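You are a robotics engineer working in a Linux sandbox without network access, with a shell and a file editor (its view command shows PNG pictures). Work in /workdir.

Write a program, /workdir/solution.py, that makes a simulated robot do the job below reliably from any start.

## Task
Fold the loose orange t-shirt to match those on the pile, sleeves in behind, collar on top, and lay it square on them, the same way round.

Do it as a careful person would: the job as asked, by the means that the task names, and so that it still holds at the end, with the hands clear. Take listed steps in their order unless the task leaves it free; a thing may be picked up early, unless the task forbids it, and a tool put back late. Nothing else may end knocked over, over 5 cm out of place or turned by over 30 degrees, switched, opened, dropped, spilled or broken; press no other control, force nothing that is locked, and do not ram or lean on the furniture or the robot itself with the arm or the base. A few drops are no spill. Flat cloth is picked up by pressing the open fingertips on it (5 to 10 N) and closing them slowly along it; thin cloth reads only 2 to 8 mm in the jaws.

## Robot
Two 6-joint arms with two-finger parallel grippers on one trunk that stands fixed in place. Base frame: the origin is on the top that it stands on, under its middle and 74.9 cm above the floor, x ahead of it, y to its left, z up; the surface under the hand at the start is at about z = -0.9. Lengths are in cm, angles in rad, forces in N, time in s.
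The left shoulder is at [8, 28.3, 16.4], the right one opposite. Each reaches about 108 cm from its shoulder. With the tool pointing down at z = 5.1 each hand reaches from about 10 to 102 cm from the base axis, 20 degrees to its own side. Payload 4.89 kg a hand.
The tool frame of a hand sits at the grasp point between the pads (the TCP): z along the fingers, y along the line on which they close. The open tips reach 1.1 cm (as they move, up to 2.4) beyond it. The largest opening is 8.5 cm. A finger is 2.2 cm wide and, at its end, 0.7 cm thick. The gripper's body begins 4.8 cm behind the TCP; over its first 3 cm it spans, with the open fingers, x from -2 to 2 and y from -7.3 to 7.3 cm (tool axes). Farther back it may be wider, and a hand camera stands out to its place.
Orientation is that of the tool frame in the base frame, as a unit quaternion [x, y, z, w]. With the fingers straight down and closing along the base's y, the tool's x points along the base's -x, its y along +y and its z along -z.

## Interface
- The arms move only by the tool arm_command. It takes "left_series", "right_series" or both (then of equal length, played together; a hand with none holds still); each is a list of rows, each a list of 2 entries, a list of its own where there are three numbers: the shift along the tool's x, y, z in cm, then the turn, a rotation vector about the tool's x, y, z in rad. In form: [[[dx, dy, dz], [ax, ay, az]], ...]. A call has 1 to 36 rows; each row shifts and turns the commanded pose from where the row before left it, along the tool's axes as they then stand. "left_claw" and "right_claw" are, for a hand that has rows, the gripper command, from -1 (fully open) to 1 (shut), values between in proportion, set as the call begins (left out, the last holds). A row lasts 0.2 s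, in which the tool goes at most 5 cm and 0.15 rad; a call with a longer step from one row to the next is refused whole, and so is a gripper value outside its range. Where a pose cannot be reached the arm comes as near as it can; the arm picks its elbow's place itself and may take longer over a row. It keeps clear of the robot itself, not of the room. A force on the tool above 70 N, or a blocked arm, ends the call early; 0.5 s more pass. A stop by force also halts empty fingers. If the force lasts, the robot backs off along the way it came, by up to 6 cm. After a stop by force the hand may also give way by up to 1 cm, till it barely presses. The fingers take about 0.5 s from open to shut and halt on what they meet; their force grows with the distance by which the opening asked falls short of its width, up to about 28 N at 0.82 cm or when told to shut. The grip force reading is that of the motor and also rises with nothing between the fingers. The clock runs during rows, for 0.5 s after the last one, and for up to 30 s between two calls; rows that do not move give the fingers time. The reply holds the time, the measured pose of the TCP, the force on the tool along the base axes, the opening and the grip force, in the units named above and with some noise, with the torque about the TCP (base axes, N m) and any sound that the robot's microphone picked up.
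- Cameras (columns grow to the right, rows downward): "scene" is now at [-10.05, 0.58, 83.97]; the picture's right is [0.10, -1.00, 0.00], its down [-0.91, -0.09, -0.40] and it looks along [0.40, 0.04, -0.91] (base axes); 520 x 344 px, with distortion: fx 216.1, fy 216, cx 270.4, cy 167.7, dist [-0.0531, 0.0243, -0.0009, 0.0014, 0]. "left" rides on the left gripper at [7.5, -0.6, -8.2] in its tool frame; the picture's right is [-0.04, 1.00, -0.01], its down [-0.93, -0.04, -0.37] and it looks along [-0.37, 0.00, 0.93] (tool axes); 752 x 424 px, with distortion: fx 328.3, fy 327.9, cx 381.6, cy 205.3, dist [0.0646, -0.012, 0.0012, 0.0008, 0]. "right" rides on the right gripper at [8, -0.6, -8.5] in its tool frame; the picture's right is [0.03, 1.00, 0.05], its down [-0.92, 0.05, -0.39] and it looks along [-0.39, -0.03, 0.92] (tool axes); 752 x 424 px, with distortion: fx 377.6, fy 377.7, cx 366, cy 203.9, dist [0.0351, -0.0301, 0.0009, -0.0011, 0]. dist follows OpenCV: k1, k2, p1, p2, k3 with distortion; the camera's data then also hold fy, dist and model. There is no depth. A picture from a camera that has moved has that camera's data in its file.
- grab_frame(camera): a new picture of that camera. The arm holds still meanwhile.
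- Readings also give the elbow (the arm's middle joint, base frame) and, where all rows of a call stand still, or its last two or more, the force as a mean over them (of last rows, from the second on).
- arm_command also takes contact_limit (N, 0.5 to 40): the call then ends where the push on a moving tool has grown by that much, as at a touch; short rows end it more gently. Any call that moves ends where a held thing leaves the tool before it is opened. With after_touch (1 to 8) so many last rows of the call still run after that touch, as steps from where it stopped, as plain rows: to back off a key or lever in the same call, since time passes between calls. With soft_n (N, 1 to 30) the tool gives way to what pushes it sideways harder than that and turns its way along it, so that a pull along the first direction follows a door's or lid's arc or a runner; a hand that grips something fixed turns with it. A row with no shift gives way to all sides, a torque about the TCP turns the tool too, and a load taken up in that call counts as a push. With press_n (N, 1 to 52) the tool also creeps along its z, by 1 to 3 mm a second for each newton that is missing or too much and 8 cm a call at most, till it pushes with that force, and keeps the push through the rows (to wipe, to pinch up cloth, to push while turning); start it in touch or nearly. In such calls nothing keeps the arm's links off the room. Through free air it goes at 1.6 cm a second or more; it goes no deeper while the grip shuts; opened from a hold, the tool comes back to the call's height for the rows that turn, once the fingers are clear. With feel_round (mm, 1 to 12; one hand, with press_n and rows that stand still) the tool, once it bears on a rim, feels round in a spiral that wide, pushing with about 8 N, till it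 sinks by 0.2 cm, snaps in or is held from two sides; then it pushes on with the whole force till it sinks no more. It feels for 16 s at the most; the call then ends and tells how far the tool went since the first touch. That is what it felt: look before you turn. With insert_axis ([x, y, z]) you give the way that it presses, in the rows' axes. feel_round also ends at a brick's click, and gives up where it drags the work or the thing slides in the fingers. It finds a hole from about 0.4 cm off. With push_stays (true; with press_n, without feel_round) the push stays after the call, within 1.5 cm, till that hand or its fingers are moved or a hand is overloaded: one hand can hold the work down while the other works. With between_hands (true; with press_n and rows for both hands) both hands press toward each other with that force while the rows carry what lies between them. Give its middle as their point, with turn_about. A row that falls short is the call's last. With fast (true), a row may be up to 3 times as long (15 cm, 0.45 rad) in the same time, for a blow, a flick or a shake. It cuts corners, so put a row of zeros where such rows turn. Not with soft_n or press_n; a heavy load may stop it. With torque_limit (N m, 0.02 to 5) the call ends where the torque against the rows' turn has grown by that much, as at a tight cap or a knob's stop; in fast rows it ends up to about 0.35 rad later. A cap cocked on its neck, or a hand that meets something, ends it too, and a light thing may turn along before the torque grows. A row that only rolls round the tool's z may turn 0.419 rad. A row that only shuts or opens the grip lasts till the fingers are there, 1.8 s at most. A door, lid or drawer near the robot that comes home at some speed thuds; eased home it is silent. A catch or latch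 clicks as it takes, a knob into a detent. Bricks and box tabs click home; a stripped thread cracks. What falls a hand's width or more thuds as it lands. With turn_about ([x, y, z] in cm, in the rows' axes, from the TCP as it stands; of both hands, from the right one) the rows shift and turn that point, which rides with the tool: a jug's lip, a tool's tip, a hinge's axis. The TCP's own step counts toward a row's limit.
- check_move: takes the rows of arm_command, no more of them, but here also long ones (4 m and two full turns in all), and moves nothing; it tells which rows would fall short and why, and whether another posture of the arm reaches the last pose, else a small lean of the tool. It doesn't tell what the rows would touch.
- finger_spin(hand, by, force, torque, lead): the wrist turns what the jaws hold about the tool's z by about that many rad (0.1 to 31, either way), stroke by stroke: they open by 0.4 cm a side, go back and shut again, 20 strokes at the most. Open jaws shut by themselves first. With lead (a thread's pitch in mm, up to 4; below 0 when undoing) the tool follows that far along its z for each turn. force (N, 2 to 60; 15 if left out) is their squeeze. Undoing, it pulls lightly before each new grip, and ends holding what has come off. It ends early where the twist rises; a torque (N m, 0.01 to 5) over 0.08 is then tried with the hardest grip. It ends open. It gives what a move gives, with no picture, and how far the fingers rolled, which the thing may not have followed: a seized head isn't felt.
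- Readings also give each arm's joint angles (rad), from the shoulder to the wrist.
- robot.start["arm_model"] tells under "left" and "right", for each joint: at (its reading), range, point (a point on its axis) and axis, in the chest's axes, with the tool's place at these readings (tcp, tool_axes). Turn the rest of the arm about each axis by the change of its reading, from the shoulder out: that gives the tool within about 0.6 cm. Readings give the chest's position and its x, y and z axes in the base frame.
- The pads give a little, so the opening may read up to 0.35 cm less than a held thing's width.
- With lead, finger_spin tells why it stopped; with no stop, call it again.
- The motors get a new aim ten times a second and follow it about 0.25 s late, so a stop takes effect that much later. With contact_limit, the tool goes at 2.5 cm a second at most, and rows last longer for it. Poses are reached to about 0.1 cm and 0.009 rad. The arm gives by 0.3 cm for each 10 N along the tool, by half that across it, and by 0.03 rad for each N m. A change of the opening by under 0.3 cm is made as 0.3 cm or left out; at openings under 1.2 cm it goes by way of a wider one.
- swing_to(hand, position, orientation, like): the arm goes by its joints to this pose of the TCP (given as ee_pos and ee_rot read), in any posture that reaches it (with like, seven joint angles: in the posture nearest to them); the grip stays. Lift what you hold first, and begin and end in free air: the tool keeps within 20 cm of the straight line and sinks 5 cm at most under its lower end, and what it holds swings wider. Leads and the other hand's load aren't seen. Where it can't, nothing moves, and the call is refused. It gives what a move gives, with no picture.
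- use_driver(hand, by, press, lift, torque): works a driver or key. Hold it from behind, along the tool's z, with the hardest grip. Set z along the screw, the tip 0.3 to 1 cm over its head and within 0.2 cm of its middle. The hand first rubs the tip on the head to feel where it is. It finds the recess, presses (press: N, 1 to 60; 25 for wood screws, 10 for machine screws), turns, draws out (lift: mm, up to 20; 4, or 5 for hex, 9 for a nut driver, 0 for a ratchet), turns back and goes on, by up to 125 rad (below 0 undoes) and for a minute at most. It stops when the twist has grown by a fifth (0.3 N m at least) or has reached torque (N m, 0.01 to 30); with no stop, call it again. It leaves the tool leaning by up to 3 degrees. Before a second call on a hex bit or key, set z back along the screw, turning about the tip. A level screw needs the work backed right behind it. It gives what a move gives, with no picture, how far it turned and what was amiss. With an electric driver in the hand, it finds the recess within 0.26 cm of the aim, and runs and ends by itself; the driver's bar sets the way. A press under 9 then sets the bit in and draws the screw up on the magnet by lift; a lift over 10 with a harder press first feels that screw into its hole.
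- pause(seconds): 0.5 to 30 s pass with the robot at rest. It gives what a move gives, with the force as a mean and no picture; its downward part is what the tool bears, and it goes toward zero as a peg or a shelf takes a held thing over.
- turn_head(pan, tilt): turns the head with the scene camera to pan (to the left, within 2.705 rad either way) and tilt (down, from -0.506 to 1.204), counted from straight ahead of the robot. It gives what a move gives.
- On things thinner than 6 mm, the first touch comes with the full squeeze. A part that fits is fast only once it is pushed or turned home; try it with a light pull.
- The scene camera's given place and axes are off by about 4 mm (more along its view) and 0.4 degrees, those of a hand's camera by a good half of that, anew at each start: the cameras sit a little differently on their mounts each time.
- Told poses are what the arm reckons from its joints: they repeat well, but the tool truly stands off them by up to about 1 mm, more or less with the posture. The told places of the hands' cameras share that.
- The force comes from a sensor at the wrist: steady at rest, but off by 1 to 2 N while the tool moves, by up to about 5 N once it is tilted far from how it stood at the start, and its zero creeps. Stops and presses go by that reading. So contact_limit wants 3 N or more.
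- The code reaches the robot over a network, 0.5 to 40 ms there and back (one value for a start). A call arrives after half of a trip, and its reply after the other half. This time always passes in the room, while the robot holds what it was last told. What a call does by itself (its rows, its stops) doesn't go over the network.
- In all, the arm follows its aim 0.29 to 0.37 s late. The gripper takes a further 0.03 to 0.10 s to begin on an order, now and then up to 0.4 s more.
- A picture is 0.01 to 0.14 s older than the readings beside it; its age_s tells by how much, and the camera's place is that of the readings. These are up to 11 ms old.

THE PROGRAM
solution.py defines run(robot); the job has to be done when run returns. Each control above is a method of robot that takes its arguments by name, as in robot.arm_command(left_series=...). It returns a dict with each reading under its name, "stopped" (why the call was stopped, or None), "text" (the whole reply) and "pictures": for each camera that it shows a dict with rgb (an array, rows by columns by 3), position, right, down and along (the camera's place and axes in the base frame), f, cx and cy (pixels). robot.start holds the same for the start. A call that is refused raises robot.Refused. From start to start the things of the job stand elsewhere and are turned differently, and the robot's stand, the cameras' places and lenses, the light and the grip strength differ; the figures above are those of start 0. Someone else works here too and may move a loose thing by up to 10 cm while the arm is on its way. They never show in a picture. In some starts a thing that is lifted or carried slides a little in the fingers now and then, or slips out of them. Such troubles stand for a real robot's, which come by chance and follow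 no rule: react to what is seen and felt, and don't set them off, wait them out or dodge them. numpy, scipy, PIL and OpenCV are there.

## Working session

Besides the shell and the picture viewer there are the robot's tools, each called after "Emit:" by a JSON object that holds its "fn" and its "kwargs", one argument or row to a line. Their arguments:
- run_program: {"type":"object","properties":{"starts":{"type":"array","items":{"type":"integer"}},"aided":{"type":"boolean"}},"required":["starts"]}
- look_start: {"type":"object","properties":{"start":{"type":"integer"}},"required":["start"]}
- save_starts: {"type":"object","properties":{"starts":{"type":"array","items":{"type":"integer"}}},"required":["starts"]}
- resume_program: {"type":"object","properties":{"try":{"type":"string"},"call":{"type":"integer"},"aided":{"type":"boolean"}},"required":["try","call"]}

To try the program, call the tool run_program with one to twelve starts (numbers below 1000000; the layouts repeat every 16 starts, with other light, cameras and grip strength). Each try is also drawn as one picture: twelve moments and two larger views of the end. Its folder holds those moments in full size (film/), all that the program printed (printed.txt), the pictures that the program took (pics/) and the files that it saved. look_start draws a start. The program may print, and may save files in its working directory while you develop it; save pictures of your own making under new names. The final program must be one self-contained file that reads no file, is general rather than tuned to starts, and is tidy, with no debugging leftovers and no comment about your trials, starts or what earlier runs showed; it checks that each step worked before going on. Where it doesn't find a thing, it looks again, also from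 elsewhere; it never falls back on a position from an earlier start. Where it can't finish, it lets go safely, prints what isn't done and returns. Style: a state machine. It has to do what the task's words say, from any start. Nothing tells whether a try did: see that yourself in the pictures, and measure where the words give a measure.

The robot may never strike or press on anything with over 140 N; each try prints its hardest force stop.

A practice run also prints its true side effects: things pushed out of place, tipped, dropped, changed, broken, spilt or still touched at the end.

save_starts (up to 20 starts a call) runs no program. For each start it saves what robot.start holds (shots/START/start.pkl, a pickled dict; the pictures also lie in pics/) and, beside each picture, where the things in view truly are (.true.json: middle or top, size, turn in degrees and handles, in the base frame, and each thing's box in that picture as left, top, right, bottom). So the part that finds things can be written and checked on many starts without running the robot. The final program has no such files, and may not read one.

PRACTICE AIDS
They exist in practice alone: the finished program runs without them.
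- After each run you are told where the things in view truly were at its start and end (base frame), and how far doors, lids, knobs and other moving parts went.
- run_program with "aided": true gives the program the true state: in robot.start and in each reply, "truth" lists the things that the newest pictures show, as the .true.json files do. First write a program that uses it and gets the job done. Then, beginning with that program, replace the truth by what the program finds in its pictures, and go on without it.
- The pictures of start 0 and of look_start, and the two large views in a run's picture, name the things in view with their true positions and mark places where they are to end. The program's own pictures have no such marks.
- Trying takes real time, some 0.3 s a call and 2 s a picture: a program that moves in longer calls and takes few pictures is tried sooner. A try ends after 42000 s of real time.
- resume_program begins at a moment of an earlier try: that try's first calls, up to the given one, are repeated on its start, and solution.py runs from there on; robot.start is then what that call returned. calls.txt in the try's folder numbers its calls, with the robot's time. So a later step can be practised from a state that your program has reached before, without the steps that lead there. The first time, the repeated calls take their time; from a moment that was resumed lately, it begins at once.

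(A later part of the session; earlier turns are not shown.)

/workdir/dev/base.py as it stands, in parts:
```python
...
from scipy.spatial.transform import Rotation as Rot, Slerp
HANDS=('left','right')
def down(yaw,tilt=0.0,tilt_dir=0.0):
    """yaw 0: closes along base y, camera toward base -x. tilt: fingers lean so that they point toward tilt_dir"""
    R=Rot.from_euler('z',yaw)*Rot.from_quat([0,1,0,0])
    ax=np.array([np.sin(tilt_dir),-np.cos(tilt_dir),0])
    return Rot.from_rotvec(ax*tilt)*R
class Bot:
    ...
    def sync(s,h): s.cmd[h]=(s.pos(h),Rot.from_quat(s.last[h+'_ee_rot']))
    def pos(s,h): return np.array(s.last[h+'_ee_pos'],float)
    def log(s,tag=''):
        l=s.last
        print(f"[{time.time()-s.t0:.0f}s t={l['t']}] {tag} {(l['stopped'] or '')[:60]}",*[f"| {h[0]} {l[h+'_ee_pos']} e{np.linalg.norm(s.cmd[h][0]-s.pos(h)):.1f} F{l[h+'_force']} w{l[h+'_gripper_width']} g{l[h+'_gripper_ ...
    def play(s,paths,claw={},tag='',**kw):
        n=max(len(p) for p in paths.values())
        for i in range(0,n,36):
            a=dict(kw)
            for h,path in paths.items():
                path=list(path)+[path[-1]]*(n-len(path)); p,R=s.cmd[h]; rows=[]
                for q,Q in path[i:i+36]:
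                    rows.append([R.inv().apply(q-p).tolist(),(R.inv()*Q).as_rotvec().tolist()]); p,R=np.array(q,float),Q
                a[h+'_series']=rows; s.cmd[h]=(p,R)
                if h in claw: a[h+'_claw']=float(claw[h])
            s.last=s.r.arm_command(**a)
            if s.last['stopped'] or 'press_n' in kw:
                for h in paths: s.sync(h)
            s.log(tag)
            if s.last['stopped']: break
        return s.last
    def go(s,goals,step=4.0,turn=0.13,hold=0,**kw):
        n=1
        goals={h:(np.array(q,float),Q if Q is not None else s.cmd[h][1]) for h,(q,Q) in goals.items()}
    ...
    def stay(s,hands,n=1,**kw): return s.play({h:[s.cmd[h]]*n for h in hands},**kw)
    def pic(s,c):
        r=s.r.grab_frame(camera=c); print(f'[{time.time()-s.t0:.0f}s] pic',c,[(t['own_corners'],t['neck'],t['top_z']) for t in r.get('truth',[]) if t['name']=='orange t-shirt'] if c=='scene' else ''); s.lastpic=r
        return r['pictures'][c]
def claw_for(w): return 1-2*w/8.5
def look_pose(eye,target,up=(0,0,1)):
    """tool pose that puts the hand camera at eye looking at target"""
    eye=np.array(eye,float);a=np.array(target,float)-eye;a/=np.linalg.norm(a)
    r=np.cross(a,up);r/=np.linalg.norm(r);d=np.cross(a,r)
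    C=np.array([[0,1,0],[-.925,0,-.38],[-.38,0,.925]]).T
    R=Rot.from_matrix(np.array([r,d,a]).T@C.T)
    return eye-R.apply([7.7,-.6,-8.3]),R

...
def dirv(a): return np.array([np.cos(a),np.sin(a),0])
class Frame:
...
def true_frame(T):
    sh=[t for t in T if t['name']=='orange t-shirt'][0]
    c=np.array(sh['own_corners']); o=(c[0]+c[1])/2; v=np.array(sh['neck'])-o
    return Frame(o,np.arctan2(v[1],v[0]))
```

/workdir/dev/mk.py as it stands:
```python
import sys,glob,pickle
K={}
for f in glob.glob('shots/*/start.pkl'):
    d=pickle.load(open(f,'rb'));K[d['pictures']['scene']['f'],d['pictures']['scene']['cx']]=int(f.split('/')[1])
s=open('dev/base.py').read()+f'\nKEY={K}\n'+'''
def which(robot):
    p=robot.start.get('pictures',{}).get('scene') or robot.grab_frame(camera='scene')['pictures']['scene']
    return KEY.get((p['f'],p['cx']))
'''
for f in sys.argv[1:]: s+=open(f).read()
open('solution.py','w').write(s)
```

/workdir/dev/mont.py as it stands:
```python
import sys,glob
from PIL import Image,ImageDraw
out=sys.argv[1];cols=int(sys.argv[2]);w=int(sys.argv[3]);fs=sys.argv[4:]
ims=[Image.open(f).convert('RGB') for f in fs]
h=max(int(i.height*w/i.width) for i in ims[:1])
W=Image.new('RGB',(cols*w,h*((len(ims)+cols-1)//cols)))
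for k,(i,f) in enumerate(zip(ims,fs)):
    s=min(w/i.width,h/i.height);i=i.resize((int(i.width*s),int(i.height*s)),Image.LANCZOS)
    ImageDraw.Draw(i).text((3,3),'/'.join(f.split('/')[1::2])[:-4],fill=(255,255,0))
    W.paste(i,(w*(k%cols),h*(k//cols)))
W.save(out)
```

View /workdir/pics/m.png

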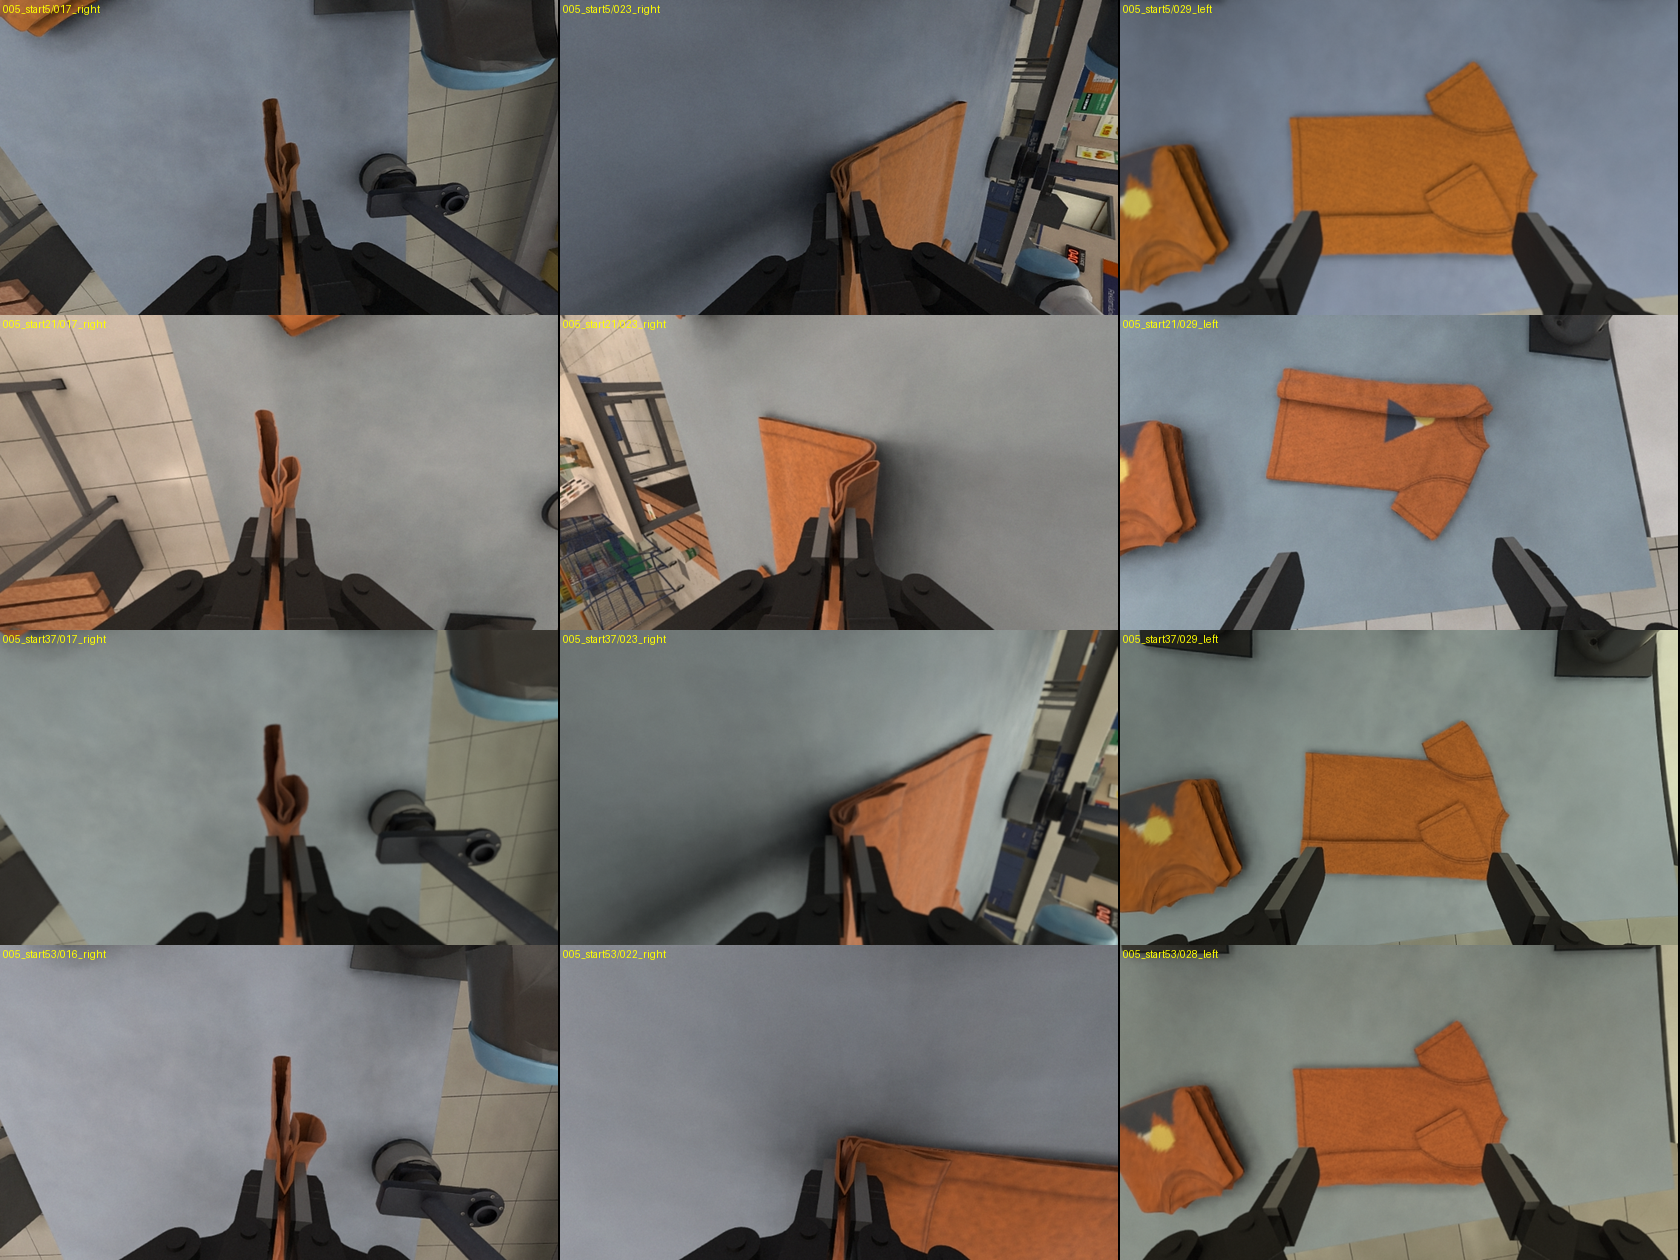

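```bash
cd /workdir; python3 - <<'E'
s=open('/workdir/dev/base.py').read()
s=s.replace("HANDS=('left','right')","""HANDS=('left','right')
import builtins
def print(*a,**k):
    with open('log.txt','a') as f: builtins.print(*a,file=f)""")
s=s.replace("""            s.log(tag)
""","""            s.log(tag)
            if any(np.linalg.norm(s.cmd[h][0]-s.pos(h))>1.5 for h in paths):
                print('SHORT',s.last['text'].split('head pan')[1],s.last['left_joint angles'],s.last['right_joint angles'])
                for h in paths: s.sync(h)
""")
open('/workdir/dev/base.py','w').write(s)
E
cat > dev/e3.py <<'E'
def pinch(b,goals,W,N=7):
    b.go({h:(p+8*Z,R) for h,(p,R) in goals.items()},claw={h:claw_for(W) for h in goals},step=5)
    b.go({h:(p+2.3*Z,R) for h,(p,R) in goals.items()},step=2.5)
    b.stay(goals,2,press_n=N,tag='press')
    b.stay(goals,1,press_n=N,claw={h:1 for h in goals},tag='close')
    print(b.last['text'].split('head pan')[1])
    b.go({h:(b.cmd[h][0]+.6*Z,None) for h in goals},claw={h:1 for h in goals},tag='tight')
def line(p,q,step=2.5,bulge=0):
    p=np.array(p,float);q=np.array(q,float);n=int(np.ceil(np.linalg.norm((q-p)[:2])/step))
    return [p+(q-p)*i/n+np.array([.707,.707,0])*bulge*np.sin(np.pi*i/n) for i in range(1,n+1)]
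def run(robot):
    b=Bot(robot); k=which(robot); print('start',k)
    P=true_frame(robot.start['truth']); z0=P.o[2]
    mode,bulge,tilt,F,W2={5:('Z',0,.5,8.5,8.4),21:('Z',1.5,.5,8.5,7),37:('Z',0,0,8.5,8.4),53:('B',0,.5,8.5,8.4),69:('B',0,.5,8.3,7),85:('Z',0,.8,8.3,6)}[k]
    R=down(P.yaw)
    side=1 if mode=='Z' else -1
    pinch(b,{'left':(P(side*F,40.2),R),'right':(P(side*F,2.0),R)},6)
    b.go({'left':(P(side*F,40.3,12),R),'right':(P(side*F,1.9,12),R)},step=3)
    b.go({'left':(P(0,40.3,38),R),'right':(P(0,1.9,38),R)},step=4)
    X=54
    def bar(c,yaw,t=0): 
        R=down(yaw,t,np.pi)
        return {'left':(c+19.2*dirv(yaw),R),'right':(c-19.2*dirv(yaw),R)}
    def run_bar(L,**kw): b.play({h:[x[h] for x in L] for h in HANDS},**kw)
    def lay(L,**kw): run_bar([bar(np.array([X+s,0,z0+h]),np.pi/2,t) for s,h,t in L],**kw)
    def release(e,d):
        b.stay(HANDS,1,claw={h:claw_for(2.5) for h in HANDS})
        lay(line(e,(e[0]+4*d,e[1]+2,e[2]),1.5)+line((e[0]+4*d,e[1]+2,e[2]),(e[0]+4*d,15,0),1.7))
    s1=3 if mode=='Z' else 19
    c0=P(0,21.1,38);c1=np.array([X+s1,0,z0+38]);n=12
    run_bar([bar(c0+(c1-c0)*i/n,P.yaw+(np.pi/2-P.yaw)*i/n) for i in range(1,n+1)])
    e=(-1,3,tilt)
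    if mode=='Z':
        lay(line((3,38,0),(-16.5,19,0)));b.pic('right');b.pic('scene')
    else:
        lay(line((19,38,0),(-16.5,3,-.3)));release((-16.5,3,-.3),-1);b.pic('scene')
        nk=[t for t in b.lastpic['truth'] if t['name']=='orange t-shirt'][0]['neck']
        X=nk[0]+F
        pinch(b,bar(np.array([X,0,z0]),np.pi/2),6)
        X+=1
        lay(line((-1,3,0),(-15.5,19,0),bulge=2));b.pic('right');b.pic('scene')
    L=line((-16.5,19,0),e,bulge=bulge)
    lay(L[:5]);b.pic('right');lay(L[5:]);b.pic('right');b.pic('scene')
    release(e,1)
    b.go({'left':look_pose([X-8,0,42],[X-7.99,0,0],(-1,0,0)),'right':([40,-40,30],down(0))},claw={h:-1 for h in HANDS},step=5)
    b.pic('left');b.pic('scene')
    nk=[t for t in b.lastpic['truth'] if t['name']=='orange t-shirt'][0]['neck']
    m=np.array([nk[0],nk[1]-43.3+22,z0+.3])
    b.go({'left':look_pose(m+[22,32,25],m+[0,0,12])},step=5)
    pinch(b,{'right':(m,down(0))},W2,9)
    b.pic('left')
    b.go({'right':(m+31*Z,down(0))},step=2.5);b.pic('left');b.pic('right')
    Q=Frame([54.3,-42.8,4.9],np.radians(19.5))
    yaw=Q.yaw-np.pi/2
    b.go({'right':(Q(0,16,26),down(yaw)),'left':look_pose([60,-5,25],Q(0,0,5))},step=4);b.pic('left')
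    L=[(Q(0,s,h),down(yaw,t,Q.yaw)) for s,h,t in line((16,26,0),(-10,3.5,.7))]
    b.play({'right':L[:8]});b.pic('left');b.play({'right':L[8:]});b.pic('left')
    b.stay(['right'],1,claw={'right':claw_for(3)})
    b.go({'right':(Q(0,-15,5.5),None)},step=1.5);b.pic('left')
    b.go({'right':(Q(0,-15,20),down(yaw))})
    b.go({'right':look_pose(Q(0,0,32),Q(0,0.01,0),-Q.v)},claw={'right':-1},step=5);b.pic('right');b.pic('scene')
E
python3 dev/mk.py dev/e3.py
```

```text
(no output)
```

Emit:
{"fn": "run_program", "kwargs": {
  "starts": [5,21,37,53,69,85],
  "aided": true
}}

```text
start 5: the program ran to its end; ended at 59 s after 44 calls; force stops 0; side effects: none; picture: runs/006_start5/film.png
truly, at the start (base frame, cm): orange t-shirt middle [42.0, 7.7, -0.5], its own corners (two of the hem, then the upper outer ends) [[14.4, 14.8, -0.6], [26.4, -16.2, -0.5], [61.7, -11.7, -0.4], [43.5, 35.3, -0.5]], the middle of its top edge [60.9, 15.0, -0.6], 100% lying open; folded orange t-shirt middle [54.4, -43.0, 4.2]; folded orange t-shirt middle [54.3, -42.4, 2.2]; folded orange t-shirt middle [53.9, -43.2, 0.2]
truly, at the end (base frame, cm): orange t-shirt middle [53.4, -42.5, 6.6], its own corners (two of the hem, then the upper outer ends) [[61.4, -35.6, 6.6], [63.4, -41.9, 5.9], [55.4, -35.9, 7.7], [59.6, -45.0, 6.6]], the middle of its top edge [62.8, -39.8, 5.3], 26% lying open; folded orange t-shirt middle [54.4, -43.0, 4.1]; folded orange t-shirt middle [54.3, -42.4, 2.1]; folded orange t-shirt middle [53.9, -43.2, 0.2]

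start 21: the program ran to its end; ended at 59 s after 44 calls; force stops 0; side effects: none; picture: runs/006_start21/film.png
truly, at the start (base frame, cm): orange t-shirt middle [42.0, 7.7, -0.5], its own corners (two of the hem, then the upper outer ends) [[14.4, 14.8, -0.6], [26.4, -16.2, -0.5], [61.7, -11.7, -0.4], [43.5, 35.3, -0.5]], the middle of its top edge [60.9, 15.0, -0.6], 100% lying open; folded orange t-shirt middle [54.4, -43.0, 4.2]; folded orange t-shirt middle [54.3, -42.4, 2.2]; folded orange t-shirt middle [53.9, -43.2, 0.2]
truly, at the end (base frame, cm): orange t-shirt middle [54.7, -42.6, 6.7], its own corners (two of the hem, then the upper outer ends) [[61.2, -34.3, 5.4], [65.6, -44.3, 6.4], [55.5, -37.5, 7.7], [59.3, -29.9, -0.3]], the middle of its top edge [64.2, -41.8, 6.3], 29% lying open; folded orange t-shirt middle [54.4, -43.0, 4.1]; folded orange t-shirt middle [54.3, -42.4, 2.1]; folded orange t-shirt middle [53.9, -43.2, 0.2]

start 37: the program ran to its end; ended at 62 s after 44 calls; force stops 0; side effects: none; picture: runs/006_start37/film.png
truly, at the start (base frame, cm): orange t-shirt middle [42.0, 7.7, -0.5], its own corners (two of the hem, then the upper outer ends) [[14.4, 14.8, -0.6], [26.4, -16.2, -0.5], [61.7, -11.7, -0.4], [43.5, 35.3, -0.5]], the middle of its top edge [60.9, 15.0, -0.6], 100% lying open; folded orange t-shirt middle [54.4, -43.0, 4.2]; folded orange t-shirt middle [54.3, -42.4, 2.2]; folded orange t-shirt middle [54.0, -43.2, 0.2]
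truly, at the end (base frame, cm): orange t-shirt middle [53.7, -42.9, 6.6], its own corners (two of the hem, then the upper outer ends) [[62.0, -37.1, 5.7], [63.5, -44.0, 5.9], [56.0, -36.9, 7.3], [58.7, -41.4, 6.2]], the middle of its top edge [63.7, -40.5, 5.4], 25% lying open; folded orange t-shirt middle [54.4, -43.0, 4.1]; folded orange t-shirt middle [54.3, -42.4, 2.1]; folded orange t-shirt middle [53.9, -43.2, 0.2]

start 53: the program ran to its end; ended at 78 s after 53 calls; force stops 0; side effects: none; picture: runs/006_start53/film.png
truly, at the start (base frame, cm): orange t-shirt middle [42.0, 7.7, -0.5], its own corners (two of the hem, then the upper outer ends) [[14.4, 14.8, -0.6], [26.4, -16.2, -0.5], [61.7, -11.7, -0.4], [43.5, 35.3, -0.5]], the middle of its top edge [60.9, 15.0, -0.6], 100% lying open; folded orange t-shirt middle [54.4, -43.0, 4.2]; folded orange t-shirt middle [54.3, -42.4, 2.2]; folded orange t-shirt middle [53.9, -43.2, 0.2]
truly, at the end (base frame, cm): orange t-shirt middle [54.6, -42.4, 7.0], its own corners (two of the hem, then the upper outer ends) [[61.6, -37.3, 5.3], [62.4, -43.1, 6.6], [56.0, -36.5, 7.9], [64.1, -34.7, 4.7]], the middle of its top edge [63.3, -41.1, 5.3], 24% lying open; folded orange t-shirt middle [54.4, -43.0, 4.1]; folded orange t-shirt middle [54.3, -42.4, 2.1]; folded orange t-shirt middle [53.9, -43.2, 0.2]

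start 69: the program ran to its end; ended at 82 s after 53 calls; force stops 0; side effects: none; picture: runs/006_start69/film.png
truly, at the start (base frame, cm): orange t-shirt middle [42.0, 7.7, -0.5], its own corners (two of the hem, then the upper outer ends) [[14.4, 14.8, -0.6], [26.4, -16.2, -0.5], [61.7, -11.7, -0.4], [43.5, 35.3, -0.5]], the middle of its top edge [60.9, 15.0, -0.6], 100% lying open; folded orange t-shirt middle [54.4, -43.0, 4.2]; folded orange t-shirt middle [54.3, -42.4, 2.2]; folded orange t-shirt middle [53.9, -43.2, 0.2]
truly, at the end (base frame, cm): orange t-shirt middle [53.5, -42.8, 6.9], its own corners (two of the hem, then the upper outer ends) [[63.3, -38.5, 6.1], [60.6, -42.1, 6.9], [55.5, -37.6, 7.1], [56.8, -45.2, 6.0]], the middle of its top edge [64.0, -40.1, 5.6], 21% lying open; folded orange t-shirt middle [54.4, -43.0, 4.1]; folded orange t-shirt middle [54.2, -42.4, 2.1]; folded orange t-shirt middle [53.9, -43.2, 0.2]

start 85: the program ran to its end; ended at 62 s after 44 calls; force stops 0; side effects: none; picture: runs/006_start85/film.png
truly, at the start (base frame, cm): orange t-shirt middle [42.0, 7.7, -0.5], its own corners (two of the hem, then the upper outer ends) [[14.4, 14.8, -0.6], [26.4, -16.2, -0.5], [61.7, -11.7, -0.4], [43.5, 35.3, -0.5]], the middle of its top edge [60.9, 15.0, -0.6], 100% lying open; folded orange t-shirt middle [54.4, -43.0, 4.2]; folded orange t-shirt middle [54.3, -42.4, 2.2]; folded orange t-shirt middle [53.9, -43.2, 0.2]
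truly, at the end (base frame, cm): orange t-shirt middle [54.9, -41.7, 7.0], its own corners (two of the hem, then the upper outer ends) [[58.0, -34.3, 5.2], [63.7, -43.1, 6.4], [57.7, -37.4, 8.6], [63.4, -34.8, 5.1]], the middle of its top edge [65.6, -42.8, 5.4], 30% lying open; folded orange t-shirt middle [54.3, -43.0, 4.1]; folded orange t-shirt middle [54.3, -42.4, 2.1]; folded orange t-shirt middle [53.9, -43.2, 0.2]
```

```bash
cd /workdir; ls runs; cut -c1-200 runs/006_start5/log.txt; grep -A2 SHORT runs/006*/log.txt
```

```text
002_start1
003_start5
005_start21
005_start37
005_start5
005_start53
006_start21
006_start37
006_start5
006_start53
006_start69
006_start85
start 5
[2s t=3.0]   | l [60.87, 5.89, 7.48] e0.1 F[0.2, 0.0, -0.1] w6.04 g0.1 | r [25.44, -7.8, 7.45] e0.1 F[0.1, -0.1, 0.7] w6.04 g0.1
[6s t=5.1]   | l [60.92, 5.89, 1.79] e0.1 F[0.4, -0.5, 0.1] w6.04 g0.2 | r [25.33, -7.93, 1.74] e0.0 F[-0.3, 0.0, 0.7] w6.04 g0.0
[14s t=6.2] press  | l [60.95, 5.89, 1.34] e0.0 F[-0.5, -0.2, 2.8] w6.04 g0.6 | r [25.34, -7.9, 1.41] e0.0 F[-0.5, -0.6, 2.4] w6.04 g0.1
[53s t=8.8] close  | l [60.98, 5.88, 1.86] e0.0 F[0.6, 1.0, 6.1] w0.36 g25.0 | r [25.41, -7.9, 1.9] e0.0 F[-0.9, 0.7, 5.3] w0.44 g24.8
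, tilt: [0.073, 1.072]
[66s t=9.7] tight  | l [60.91, 5.89, 2.12] e0.3 F[-0.4, -0.4, -0.3] w0.36 g25.0 | r [25.37, -7.89, 2.23] e0.3 F[0.1, -0.1, 0.1] w0.44 g24.5
[83s t=11.0]   | l [61.06, 5.97, 11.17] e0.3 F[-0.6, -0.2, -0.9] w0.36 g24.8 | r [25.21, -7.92, 11.29] e0.2 F[0.4, 0.0, 0.1] w0.44 g24.5
[106s t=13.0]   | l [58.1, 14.02, 37.1] e0.4 F[-0.3, -0.5, -0.7] w0.36 g25.0 | r [22.25, 0.02, 37.26] e0.2 F[1.0, 0.1, 0.4] w0.44 g24.6
[145s t=16.1]   | l [57.21, 19.29, 37.02] e0.5 F[0.3, -0.7, -0.6] w0.36 g25.1 | r [57.14, -19.03, 37.05] e0.5 F[-0.9, 0.3, -0.2] w0.41 g24.8
[181s t=18.9]   | l [37.58, 19.31, 18.13] e0.3 F[0.4, -1.1, -0.3] w0.36 g25.1 | r [37.57, -19.17, 18.14] e0.3 F[0.2, 0.4, 0.1] w0.41 g24.6
[182s] pic right 
[183s] pic scene [([[43.8, -20.9, -0.6], [38.9, -20.9, 10.3], [39.4, 13.8, 1.6], [51.8, 12.6, -0.5]], [37.0, 22.3, 9.6], 18.0)]
[203s t=20.6]   | l [46.13, 19.23, 9.24] e0.3 F[0.2, -0.3, -0.8] w0.36 g25.2 | r [46.11, -19.16, 9.15] e0.4 F[-0.7, 0.7, -0.1] w0.41 g25.0
[204s] pic right 
[225s t=22.1]   | l [53.0, 19.2, 2.1] e0.4 F[-0.3, 0.4, 0.8] w0.36 g25.1 | r [53.01, -19.12, 2.06] e0.4 F[-0.3, 0.5, 0.6] w0.44 g24.9
[226s] pic right 
[227s] pic scene [([[43.8, -20.9, -0.6], [47.3, -20.9, -0.6], [38.9, 13.2, -0.2], [52.2, 12.6, -0.7]], [45.7, 22.1, -0.6], 1.9)]
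[237s t=23.2]   | l [53.0, 19.2, 2.05] e0.4 F[-0.3, 0.5, 1.9] w2.48 g0.0 | r [53.0, -19.12, 2.1] e0.4 F[-0.5, 0.3, 1.6] w2.52 g0.2
[246s t=25.7]   | l [57.02, 19.24, 13.99] e0.5 F[0.5, -0.2, -0.7] w2.48 g0.1 | r [57.04, -19.11, 13.99] e0.5 F[-0.4, 0.2, -0.4] w2.52 g0.1
[248s t=29.0]   | l [50.04, 0.74, 31.09] e0.3 F[0.5, 0.9, -0.5] w8.52 g0.1 | r [40.16, -39.87, 29.78] e0.3 F[0.4, -0.3, 0.3] w8.52 g0.0
[249s] pic left 
[250s] pic scene [([[43.8, -20.9, -0.6], [47.3, -20.8, -0.6], [38.9, 13.2, -0.2], [52.1, 12.6, -0.7]], [45.7, 22.0, -0.6], 1.5)]
[252s t=32.0]   | l [62.29, 25.84, 17.11] e0.5 F[1.4, 1.9, -0.6] w8.52 g0.0 | r [40.2, -39.83, 29.77] e0.3 F[0.0, 0.0, 0.3] w8.52 g0.0
[253s t=34.7]   | l [62.28, 25.83, 17.11] e0.5 F[1.3, 2.0, 0.2] w8.52 g0.0 | r [45.56, 0.74, 7.37] e0.4 F[-0.3, -0.2, 0.8] w8.52 g0.1
[258s t=36.0]   | l [62.28, 25.83, 17.11] e0.5 F[1.2, 2.1, 0.2] w8.52 g0.0 | r [45.61, 0.75, 1.67] e0.4 F[-0.2, -0.2, 0.6] w8.52 g0.0
[272s t=37.7] press  | l [62.28, 25.83, 17.11] e0.5 F[1.1, 1.9, -0.1] w8.52 g0.1 | r [45.6, 0.74, 1.08] e0.0 F[0.0, 0.3, 1.9] w8.36 g0.3
[317s t=41.0] close  | l [62.28, 25.83, 17.12] e0.5 F[0.9, 1.9, 0.1] w8.52 g0.1 | r [45.71, 0.78, 1.98] e0.0 F[-0.5, -0.9, 9.3] w0.44 g24.5
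, tilt: [0.073, 1.072]
[332s t=41.8] tight  | l [62.28, 25.83, 17.11] e0.5 F[1.1, 2.1, 0.1] w8.52 g0.0 | r [45.6, 0.75, 2.19] e0.4 F[0.3, 0.1, 0.9] w0.44 g24.5
[333s] pic left 
[370s t=44.9]   | l [62.28, 25.83, 17.11] e0.5 F[1.3, 2.1, -0.1] w8.52 g0.1 | r [45.68, 0.51, 30.4] e0.4 F[-0.2, 0.2, -0.2] w0.44 g24.1
[371s] pic left 
[371s] pic right 
[406s t=48.1]   | l [58.8, -7.09, 17.12] e6.2 F[1.1, 1.5, 0.4] w8.52 g0.0 | r [67.4, -34.45, 30.23] e3.7 F[0.1, 0.2, -0.2] w0.41 g24.8
SHORT , tilt: [0.073, 1.072] [0.201, 0.922, 0.0, 1.126, -0.241, 0.031, -0.709] [-0.096, 0.271, 0.0, 1.374, 1.641, 1.571, 1.031]
[408s] pic left 
[442s t=50.4]   | l [58.8, -7.06, 17.12] e0.0 F[0.9, 1.4, 0.3] w8.52 g0.2 | r [55.25, -42.38, 18.09] e0.1 F[0.3, -0.5, -0.4] w0.41 g24.4
[443s] pic left 
[480s t=52.3]   | l [58.81, -7.06, 17.12] e0.0 F[1.2, 1.5, 0.2] w8.52 g0.1 | r [44.8, -45.99, 8.5] e0.2 F[1.3, -1.2, -0.8] w0.41 g24.7
[482s] pic left 
[496s t=53.4]   | l [58.81, -7.06, 17.12] e0.0 F[1.0, 1.3, 0.4] w8.52 g0.1 | r [44.8, -45.99, 8.49] e0.2 F[1.3, -1.6, -1.0] w2.99 g0.1
[506s t=54.2]   | l [58.81, -7.06, 17.12] e0.0 F[1.0, 1.3, 0.2] w8.52 g0.0 | r [44.71, -46.0, 8.61] e5.2 F[1.1, -0.9, -1.1] w2.99 g0.1
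SHORT , tilt: [0.073, 1.072] [0.201, 0.941, 0.0, 1.105, -0.319, 0.035, -0.785] [-0.911, -0.188, 0.0, 2.784, 2.848, 0.916, 0.407]
[507s] pic left 
[525s t=56.1]   | l [58.81, -7.05, 17.12] e0.0 F[1.0, 1.3, 0.3] w8.52 g0.0 | r [40.15, -47.81, 24.97] e0.1 F[-0.2, -0.4, -0.2] w2.99 g0.0
[527s t=59.3]   | l [58.8, -7.07, 17.13] e0.0 F[1.0, 1.4, 0.3] w8.52 g0.0 | r [57.85, -40.89, 26.28] e0.0 F[-0.5, -0.2, 0.3] w8.52 g0.1
[528s] pic right 
[529s] pic scene [([[61.4, -35.6, 6.6], [63.4, -41.9, 5.9], [55.4, -35.9, 7.7], [59.6, -45.0, 6.6]], [62.8, -39.8, 5.3], 8.6)]
runs/006_start21/log.txt:SHORT , tilt: [0.384, 0.948] [0.202, 0.895, 0.0, 1.157, -0.145, 0.026, -0.625] [-0.093, 0.274, 0.0, 1.36, 1.627, 1.574, 1.035]
runs/006_start21/log.txt-[411s] pic left 
runs/006_start21/log.txt-[441s t=50.1]   | l [58.72, -7.09, 17.02] e0.1 F[4.0, -2.2, -1.4] w8.52 g0.2 | r [55.29, -42.41, 18.08] e0.1 F[0.7, 1.3, -1.0] w0.36 g39.8
--
runs/006_start21/log.txt:SHORT , tilt: [0.384, 0.948] [0.201, 0.892, 0.0, 1.164, -0.126, 0.028, -0.607] [-0.909, -0.171, 0.0, 2.782, 2.873, 0.916, 0.408]
runs/006_start21/log.txt-[497s] pic left 
runs/006_start21/log.txt-[511s t=55.8]   | l [58.73, -7.09, 17.02] e0.1 F[3.9, -2.4, -1.0] w8.52 g0.1 | r [40.05, -47.79, 24.97] e0.1 F[0.0, 0.5, -0.5] w2.96 g0.0
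--
runs/006_start37/log.txt:SHORT , tilt: [0.426, 0.942] [0.202, 0.906, 0.0, 1.141, -0.173, 0.028, -0.648] [-0.089, 0.278, 0.0, 1.356, 1.627, 1.58, 1.037]
runs/006_start37/log.txt-[435s] pic left 
runs/006_start37/log.txt-[491s t=52.7]   | l [58.85, -7.21, 17.08] e0.1 F[-2.2, -2.1, 1.2] w8.53 g0.1 | r [55.32, -42.33, 17.88] e0.2 F[-0.8, 0.7, 1.3] w0.52 g28.8
--
runs/006_start37/log.txt:SHORT , tilt: [0.426, 0.942] [0.202, 0.93, 0.0, 1.114, -0.274, 0.03, -0.745] [-0.909, -0.187, 0.0, 2.784, 2.852, 0.918, 0.412]
runs/006_start37/log.txt-[557s] pic left 
runs/006_start37/log.txt-[566s t=58.3]   | l [58.86, -7.2, 17.09] e0.1 F[-2.4, -2.2, 1.4] w8.53 g0.1 | r [40.12, -47.79, 25.02] e0.1 F[-0.3, 0.3, -0.8] w3.0 g0.1
--
runs/006_start5/log.txt:SHORT , tilt: [0.073, 1.072] [0.201, 0.922, 0.0, 1.126, -0.241, 0.031, -0.709] [-0.096, 0.271, 0.0, 1.374, 1.641, 1.571, 1.031]
runs/006_start5/log.txt-[408s] pic left 
runs/006_start5/log.txt-[442s t=50.4]   | l [58.8, -7.06, 17.12] e0.0 F[0.9, 1.4, 0.3] w8.52 g0.2 | r [55.25, -42.38, 18.09] e0.1 F[0.3, -0.5, -0.4] w0.41 g24.4
--
runs/006_start5/log.txt:SHORT , tilt: [0.073, 1.072] [0.201, 0.941, 0.0, 1.105, -0.319, 0.035, -0.785] [-0.911, -0.188, 0.0, 2.784, 2.848, 0.916, 0.407]
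runs/006_start5/log.txt-[507s] pic left 
runs/006_start5/log.txt-[525s t=56.1]   | l [58.81, -7.05, 17.12] e0.0 F[1.0, 1.3, 0.3] w8.52 g0.0 | r [40.15, -47.81, 24.97] e0.1 F[-0.2, -0.4, -0.2] w2.99 g0.0
--
runs/006_start53/log.txt:SHORT , tilt: [0.148, 1.049] [0.202, 0.85, 0.0, 1.216, 0.045, 0.021, -0.45] [-0.096, 0.272, 0.0, 1.367, 1.634, 1.569, 1.03]
runs/006_start53/log.txt-[600s] pic left 
runs/006_start53/log.txt-[632s t=69.2]   | l [58.83, -7.12, 17.03] e0.1 F[-0.9, -0.4, 2.6] w8.53 g0.1 | r [55.24, -42.35, 18.11] e0.2 F[0.7, 0.1, -0.4] w0.55 g31.1
--
runs/006_start53/log.txt:SHORT , tilt: [0.148, 1.049] [0.201, 0.846, 0.0, 1.222, 0.059, 0.023, -0.438] [-0.913, -0.183, 0.0, 2.786, 2.859, 0.913, 0.407]
runs/006_start53/log.txt-[686s] pic left 
runs/006_start53/log.txt-[696s t=74.8]   | l [58.84, -7.11, 17.03] e0.1 F[-1.2, 0.0, 2.5] w8.53 g0.0 | r [40.28, -47.67, 25.01] e0.2 F[0.0, -0.2, 0.0] w2.95 g0.1
--
runs/006_start69/log.txt:SHORT , tilt: [0.236, 1.014] [0.202, 0.904, 0.0, 1.143, -0.187, 0.03, -0.66] [-0.093, 0.276, 0.0, 1.361, 1.63, 1.574, 1.033]
runs/006_start69/log.txt-[642s] pic left 
runs/006_start69/log.txt-[680s t=72.7]   | l [58.71, -7.12, 17.24] e0.1 F[3.4, 1.3, -2.7] w8.53 g0.0 | r [55.3, -42.33, 18.09] e0.1 F[-0.9, 0.2, -0.3] w0.84 g23.8
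--
runs/006_start69/log.txt:SHORT , tilt: [0.236, 1.014] [0.201, 0.92, 0.0, 1.126, -0.25, 0.031, -0.721] [-0.908, -0.176, 0.0, 2.782, 2.864, 0.916, 0.414]
runs/006_start69/log.txt-[734s] pic left 
runs/006_start69/log.txt-[744s t=78.5]   | l [58.73, -7.1, 17.23] e0.1 F[3.2, 1.1, -2.5] w8.53 g0.0 | r [40.13, -47.74, 24.99] e0.1 F[-0.1, -0.1, 0.4] w3.0 g0.1
--
runs/006_start85/log.txt:SHORT , tilt: [0.007, 1.089] [0.201, 0.939, 0.0, 1.11, -0.326, 0.028, -0.803] [-0.093, 0.276, 0.0, 1.363, 1.63, 1.576, 1.033]
runs/006_start85/log.txt-[426s] pic left 
runs/006_start85/log.txt-[477s t=52.8]   | l [58.71, -7.03, 17.06] e0.1 F[-1.2, -0.6, -0.8] w8.51 g0.2 | r [55.33, -42.28, 18.04] e0.1 F[0.3, 0.0, 0.3] w0.39 g33.7
--
runs/006_start85/log.txt:SHORT , tilt: [0.007, 1.089] [0.199, 0.944, 0.0, 1.105, -0.344, 0.031, -0.82] [-0.904, -0.178, 0.0, 2.784, 2.862, 0.918, 0.414]
runs/006_start85/log.txt-[546s] pic left 
runs/006_start85/log.txt-[559s t=58.7]   | l [58.72, -7.02, 17.06] e0.1 F[-1.2, -0.8, -0.8] w8.51 g0.1 | r [40.05, -47.77, 24.96] e0.1 F[-0.4, 0.0, 0.2] w2.99 g0.1
```

```bash
cd /workdir; F=""; for s in 5 21 37 53 69 85; do L=($(ls runs/006_start$s/pics/*left.png)); F="$F ${L[1]} ${L[3]} ${L[6]} $(ls runs/006_start$s/pics/*right.png | tail -1)"; done; python3 dev/mont.py pics/m.png 4 480 $F
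```

```text
(no output)
```

View /workdir/pics/m.png

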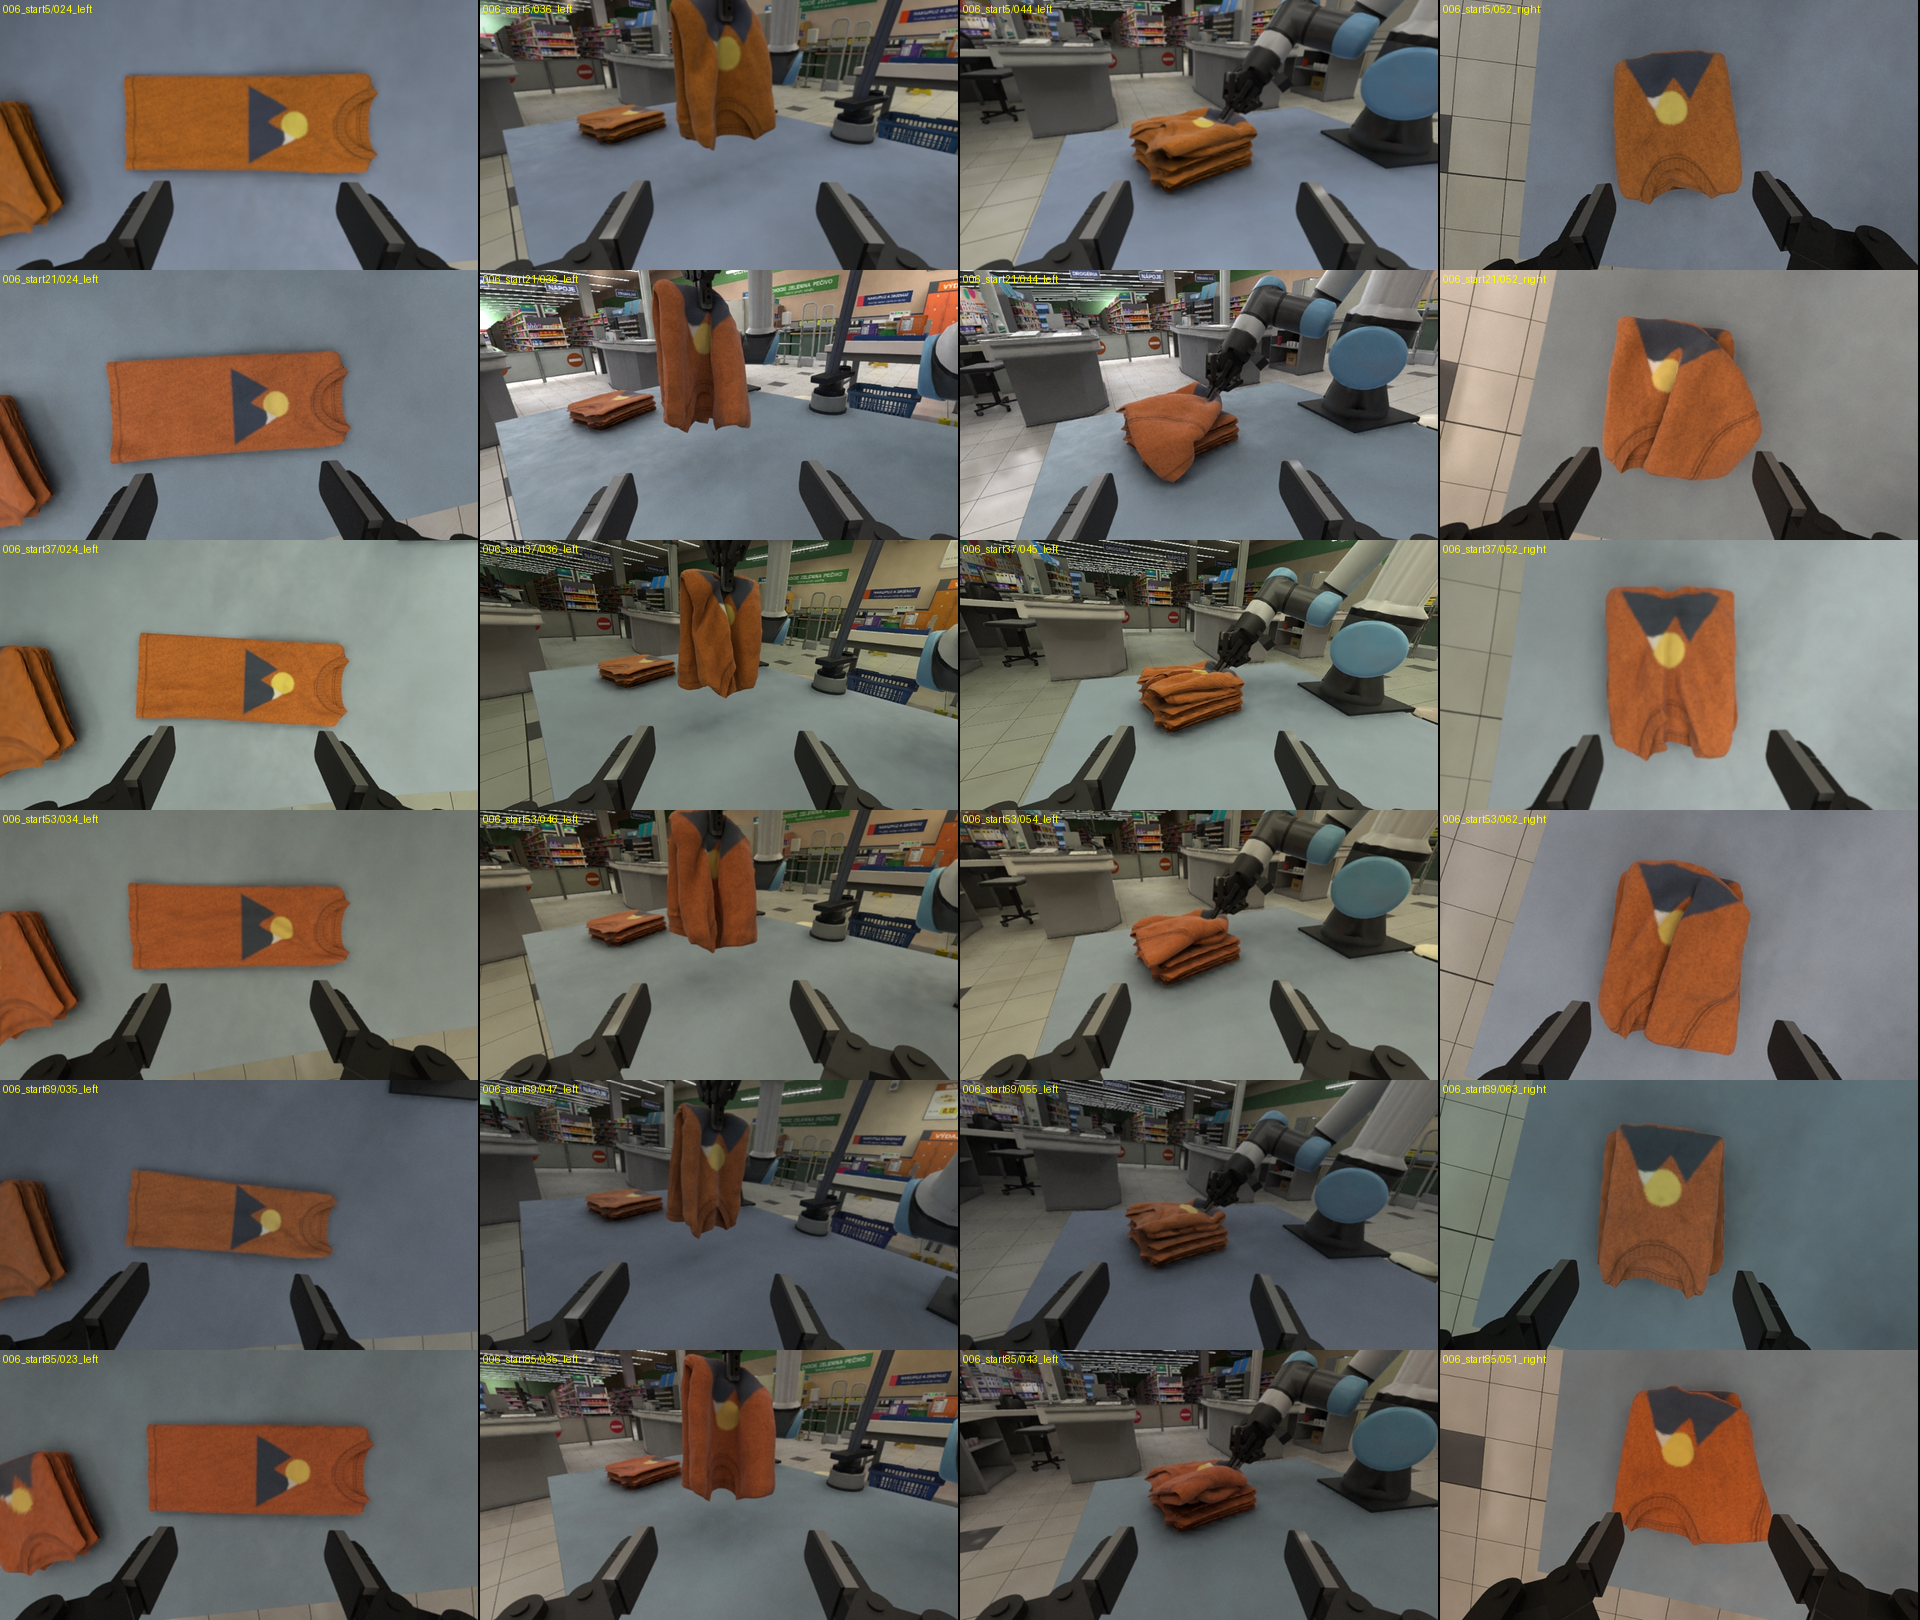

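```bash
cd /workdir; cat >> dev/base.py <<'E'
def rows_of(b,paths):
    a={}
    for h,path in paths.items():
        p,R=b.cmd[h]; rows=[]
        for q,Q in path:
            rows.append([R.inv().apply(np.array(q)-p).tolist(),(R.inv()*Q).as_rotvec().tolist()]); p,R=np.array(q,float),Q
        a[h+'_series']=rows
    return a
def lean(d,t): return Rot.from_rotvec(np.array([np.sin(d),-np.cos(d),0])*t)
def pinch(b,goals,W,N=7,zt=2.0):
    b.go({h:(p+8*Z,R) for h,(p,R) in goals.items()},claw={h:claw_for(W) for h in goals},step=5)
    b.go({h:(p+zt*Z,R) for h,(p,R) in goals.items()},step=2.5)
    b.stay(goals,2,press_n=N,tag='press')
    b.stay(goals,1,press_n=N,claw={h:1 for h in goals},tag='close')
    b.go({h:(b.cmd[h][0]+.6*Z,None) for h in goals},claw={h:1 for h in goals},tag='tight')
def line(p,q,step=2.5,bulge=0):
    p=np.array(p,float);q=np.array(q,float);n=int(np.ceil(np.linalg.norm((q-p)[:2])/step))
    return [p+(q-p)*i/n+np.array([.707,.707,0])*bulge*np.sin(np.pi*i/n) for i in range(1,n+1)]
E
cat > dev/e4.py <<'E'
def run(robot):
    b=Bot(robot)
    def chk(tag,paths):
        t=time.time();r=robot.check_move(**rows_of(b,paths));print(tag,f'{time.time()-t:.1f}s',{k:v for k,v in r.items() if k not in('text',)} if tag=='first' else '',r['text'])
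    b.go({'left':([45,20,15],down(-np.pi/2)),'right':([45,-20,15],down(np.pi/2))},claw={h:claw_for(6) for h in HANDS})
    chk('first',{'left':[([45,20-i,3],down(-np.pi/2)) for i in range(18)],'right':[([45,-20+i,3],down(np.pi/2)) for i in range(18)]})
    for t in (.1,.2,.3,.45,.6):
        chk(f'splay {t}',{'left':[([45,20-i,3],down(-np.pi/2,t,-np.pi/2)) for i in range(18)],'right':[([45,-20+i,3],down(np.pi/2,t,np.pi/2)) for i in range(18)]})
    b.go({'left':([45,40,25],down(0)),'right':([45,-20,25],down(0))})
    for z in (3,10,30):
        chk(f'post z{z}',{'right':[([30-i,0,z],down(np.pi/2)) for i in range(36)]})
        chk(f'base z{z}',{'right':[([46-i,-42,z],down(np.pi/2)) for i in range(36)]})
    chk('far',{'right':[([80+i,-42,5],down(0)) for i in range(36)]})
    b.go({'right':look_pose([25,-30,25],[-5,0,15]),'left':look_pose([45,20,40],[-5,0,30])})
    b.pic('right');b.pic('left')
    print(robot.turn_head(pan=-1.2,tilt=1.2)['t']);b.pic('scene')
    print(robot.turn_head(pan=0,tilt=1.2)['t']);b.pic('scene')
E
python3 dev/mk.py dev/e4.py
```

```text
(no output)
```

Emit:
{"fn": "run_program", "kwargs": {
  "starts": [11],
  "aided": true
}}

```text
start 11: the program ran to its end; ended at 14 s after 22 calls; force stops 0; side effects: none; picture: runs/007_start11/film.png
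truly, at the start (base frame, cm): orange t-shirt middle [36.7, 6.1, -0.6], its own corners (two of the hem, then the upper outer ends) [[30.6, 34.0, -0.6], [8.4, 9.2, -0.6], [28.4, -20.3, -0.5], [62.1, 17.2, -0.5]], the middle of its top edge [51.8, -7.4, -0.6], 100% lying open
truly, at the end (base frame, cm): orange t-shirt middle [36.7, 6.1, -0.6], its own corners (two of the hem, then the upper outer ends) [[30.6, 34.0, -0.6], [8.4, 9.2, -0.6], [28.4, -20.3, -0.5], [62.1, 17.2, -0.5]], the middle of its top edge [51.8, -7.4, -0.6], 100% lying open; folded orange t-shirt middle [-8.6, -18.0, 4.1]; folded orange t-shirt middle [-8.1, -17.8, 2.1]; folded orange t-shirt middle [-8.9, -17.6, 0.2]
```

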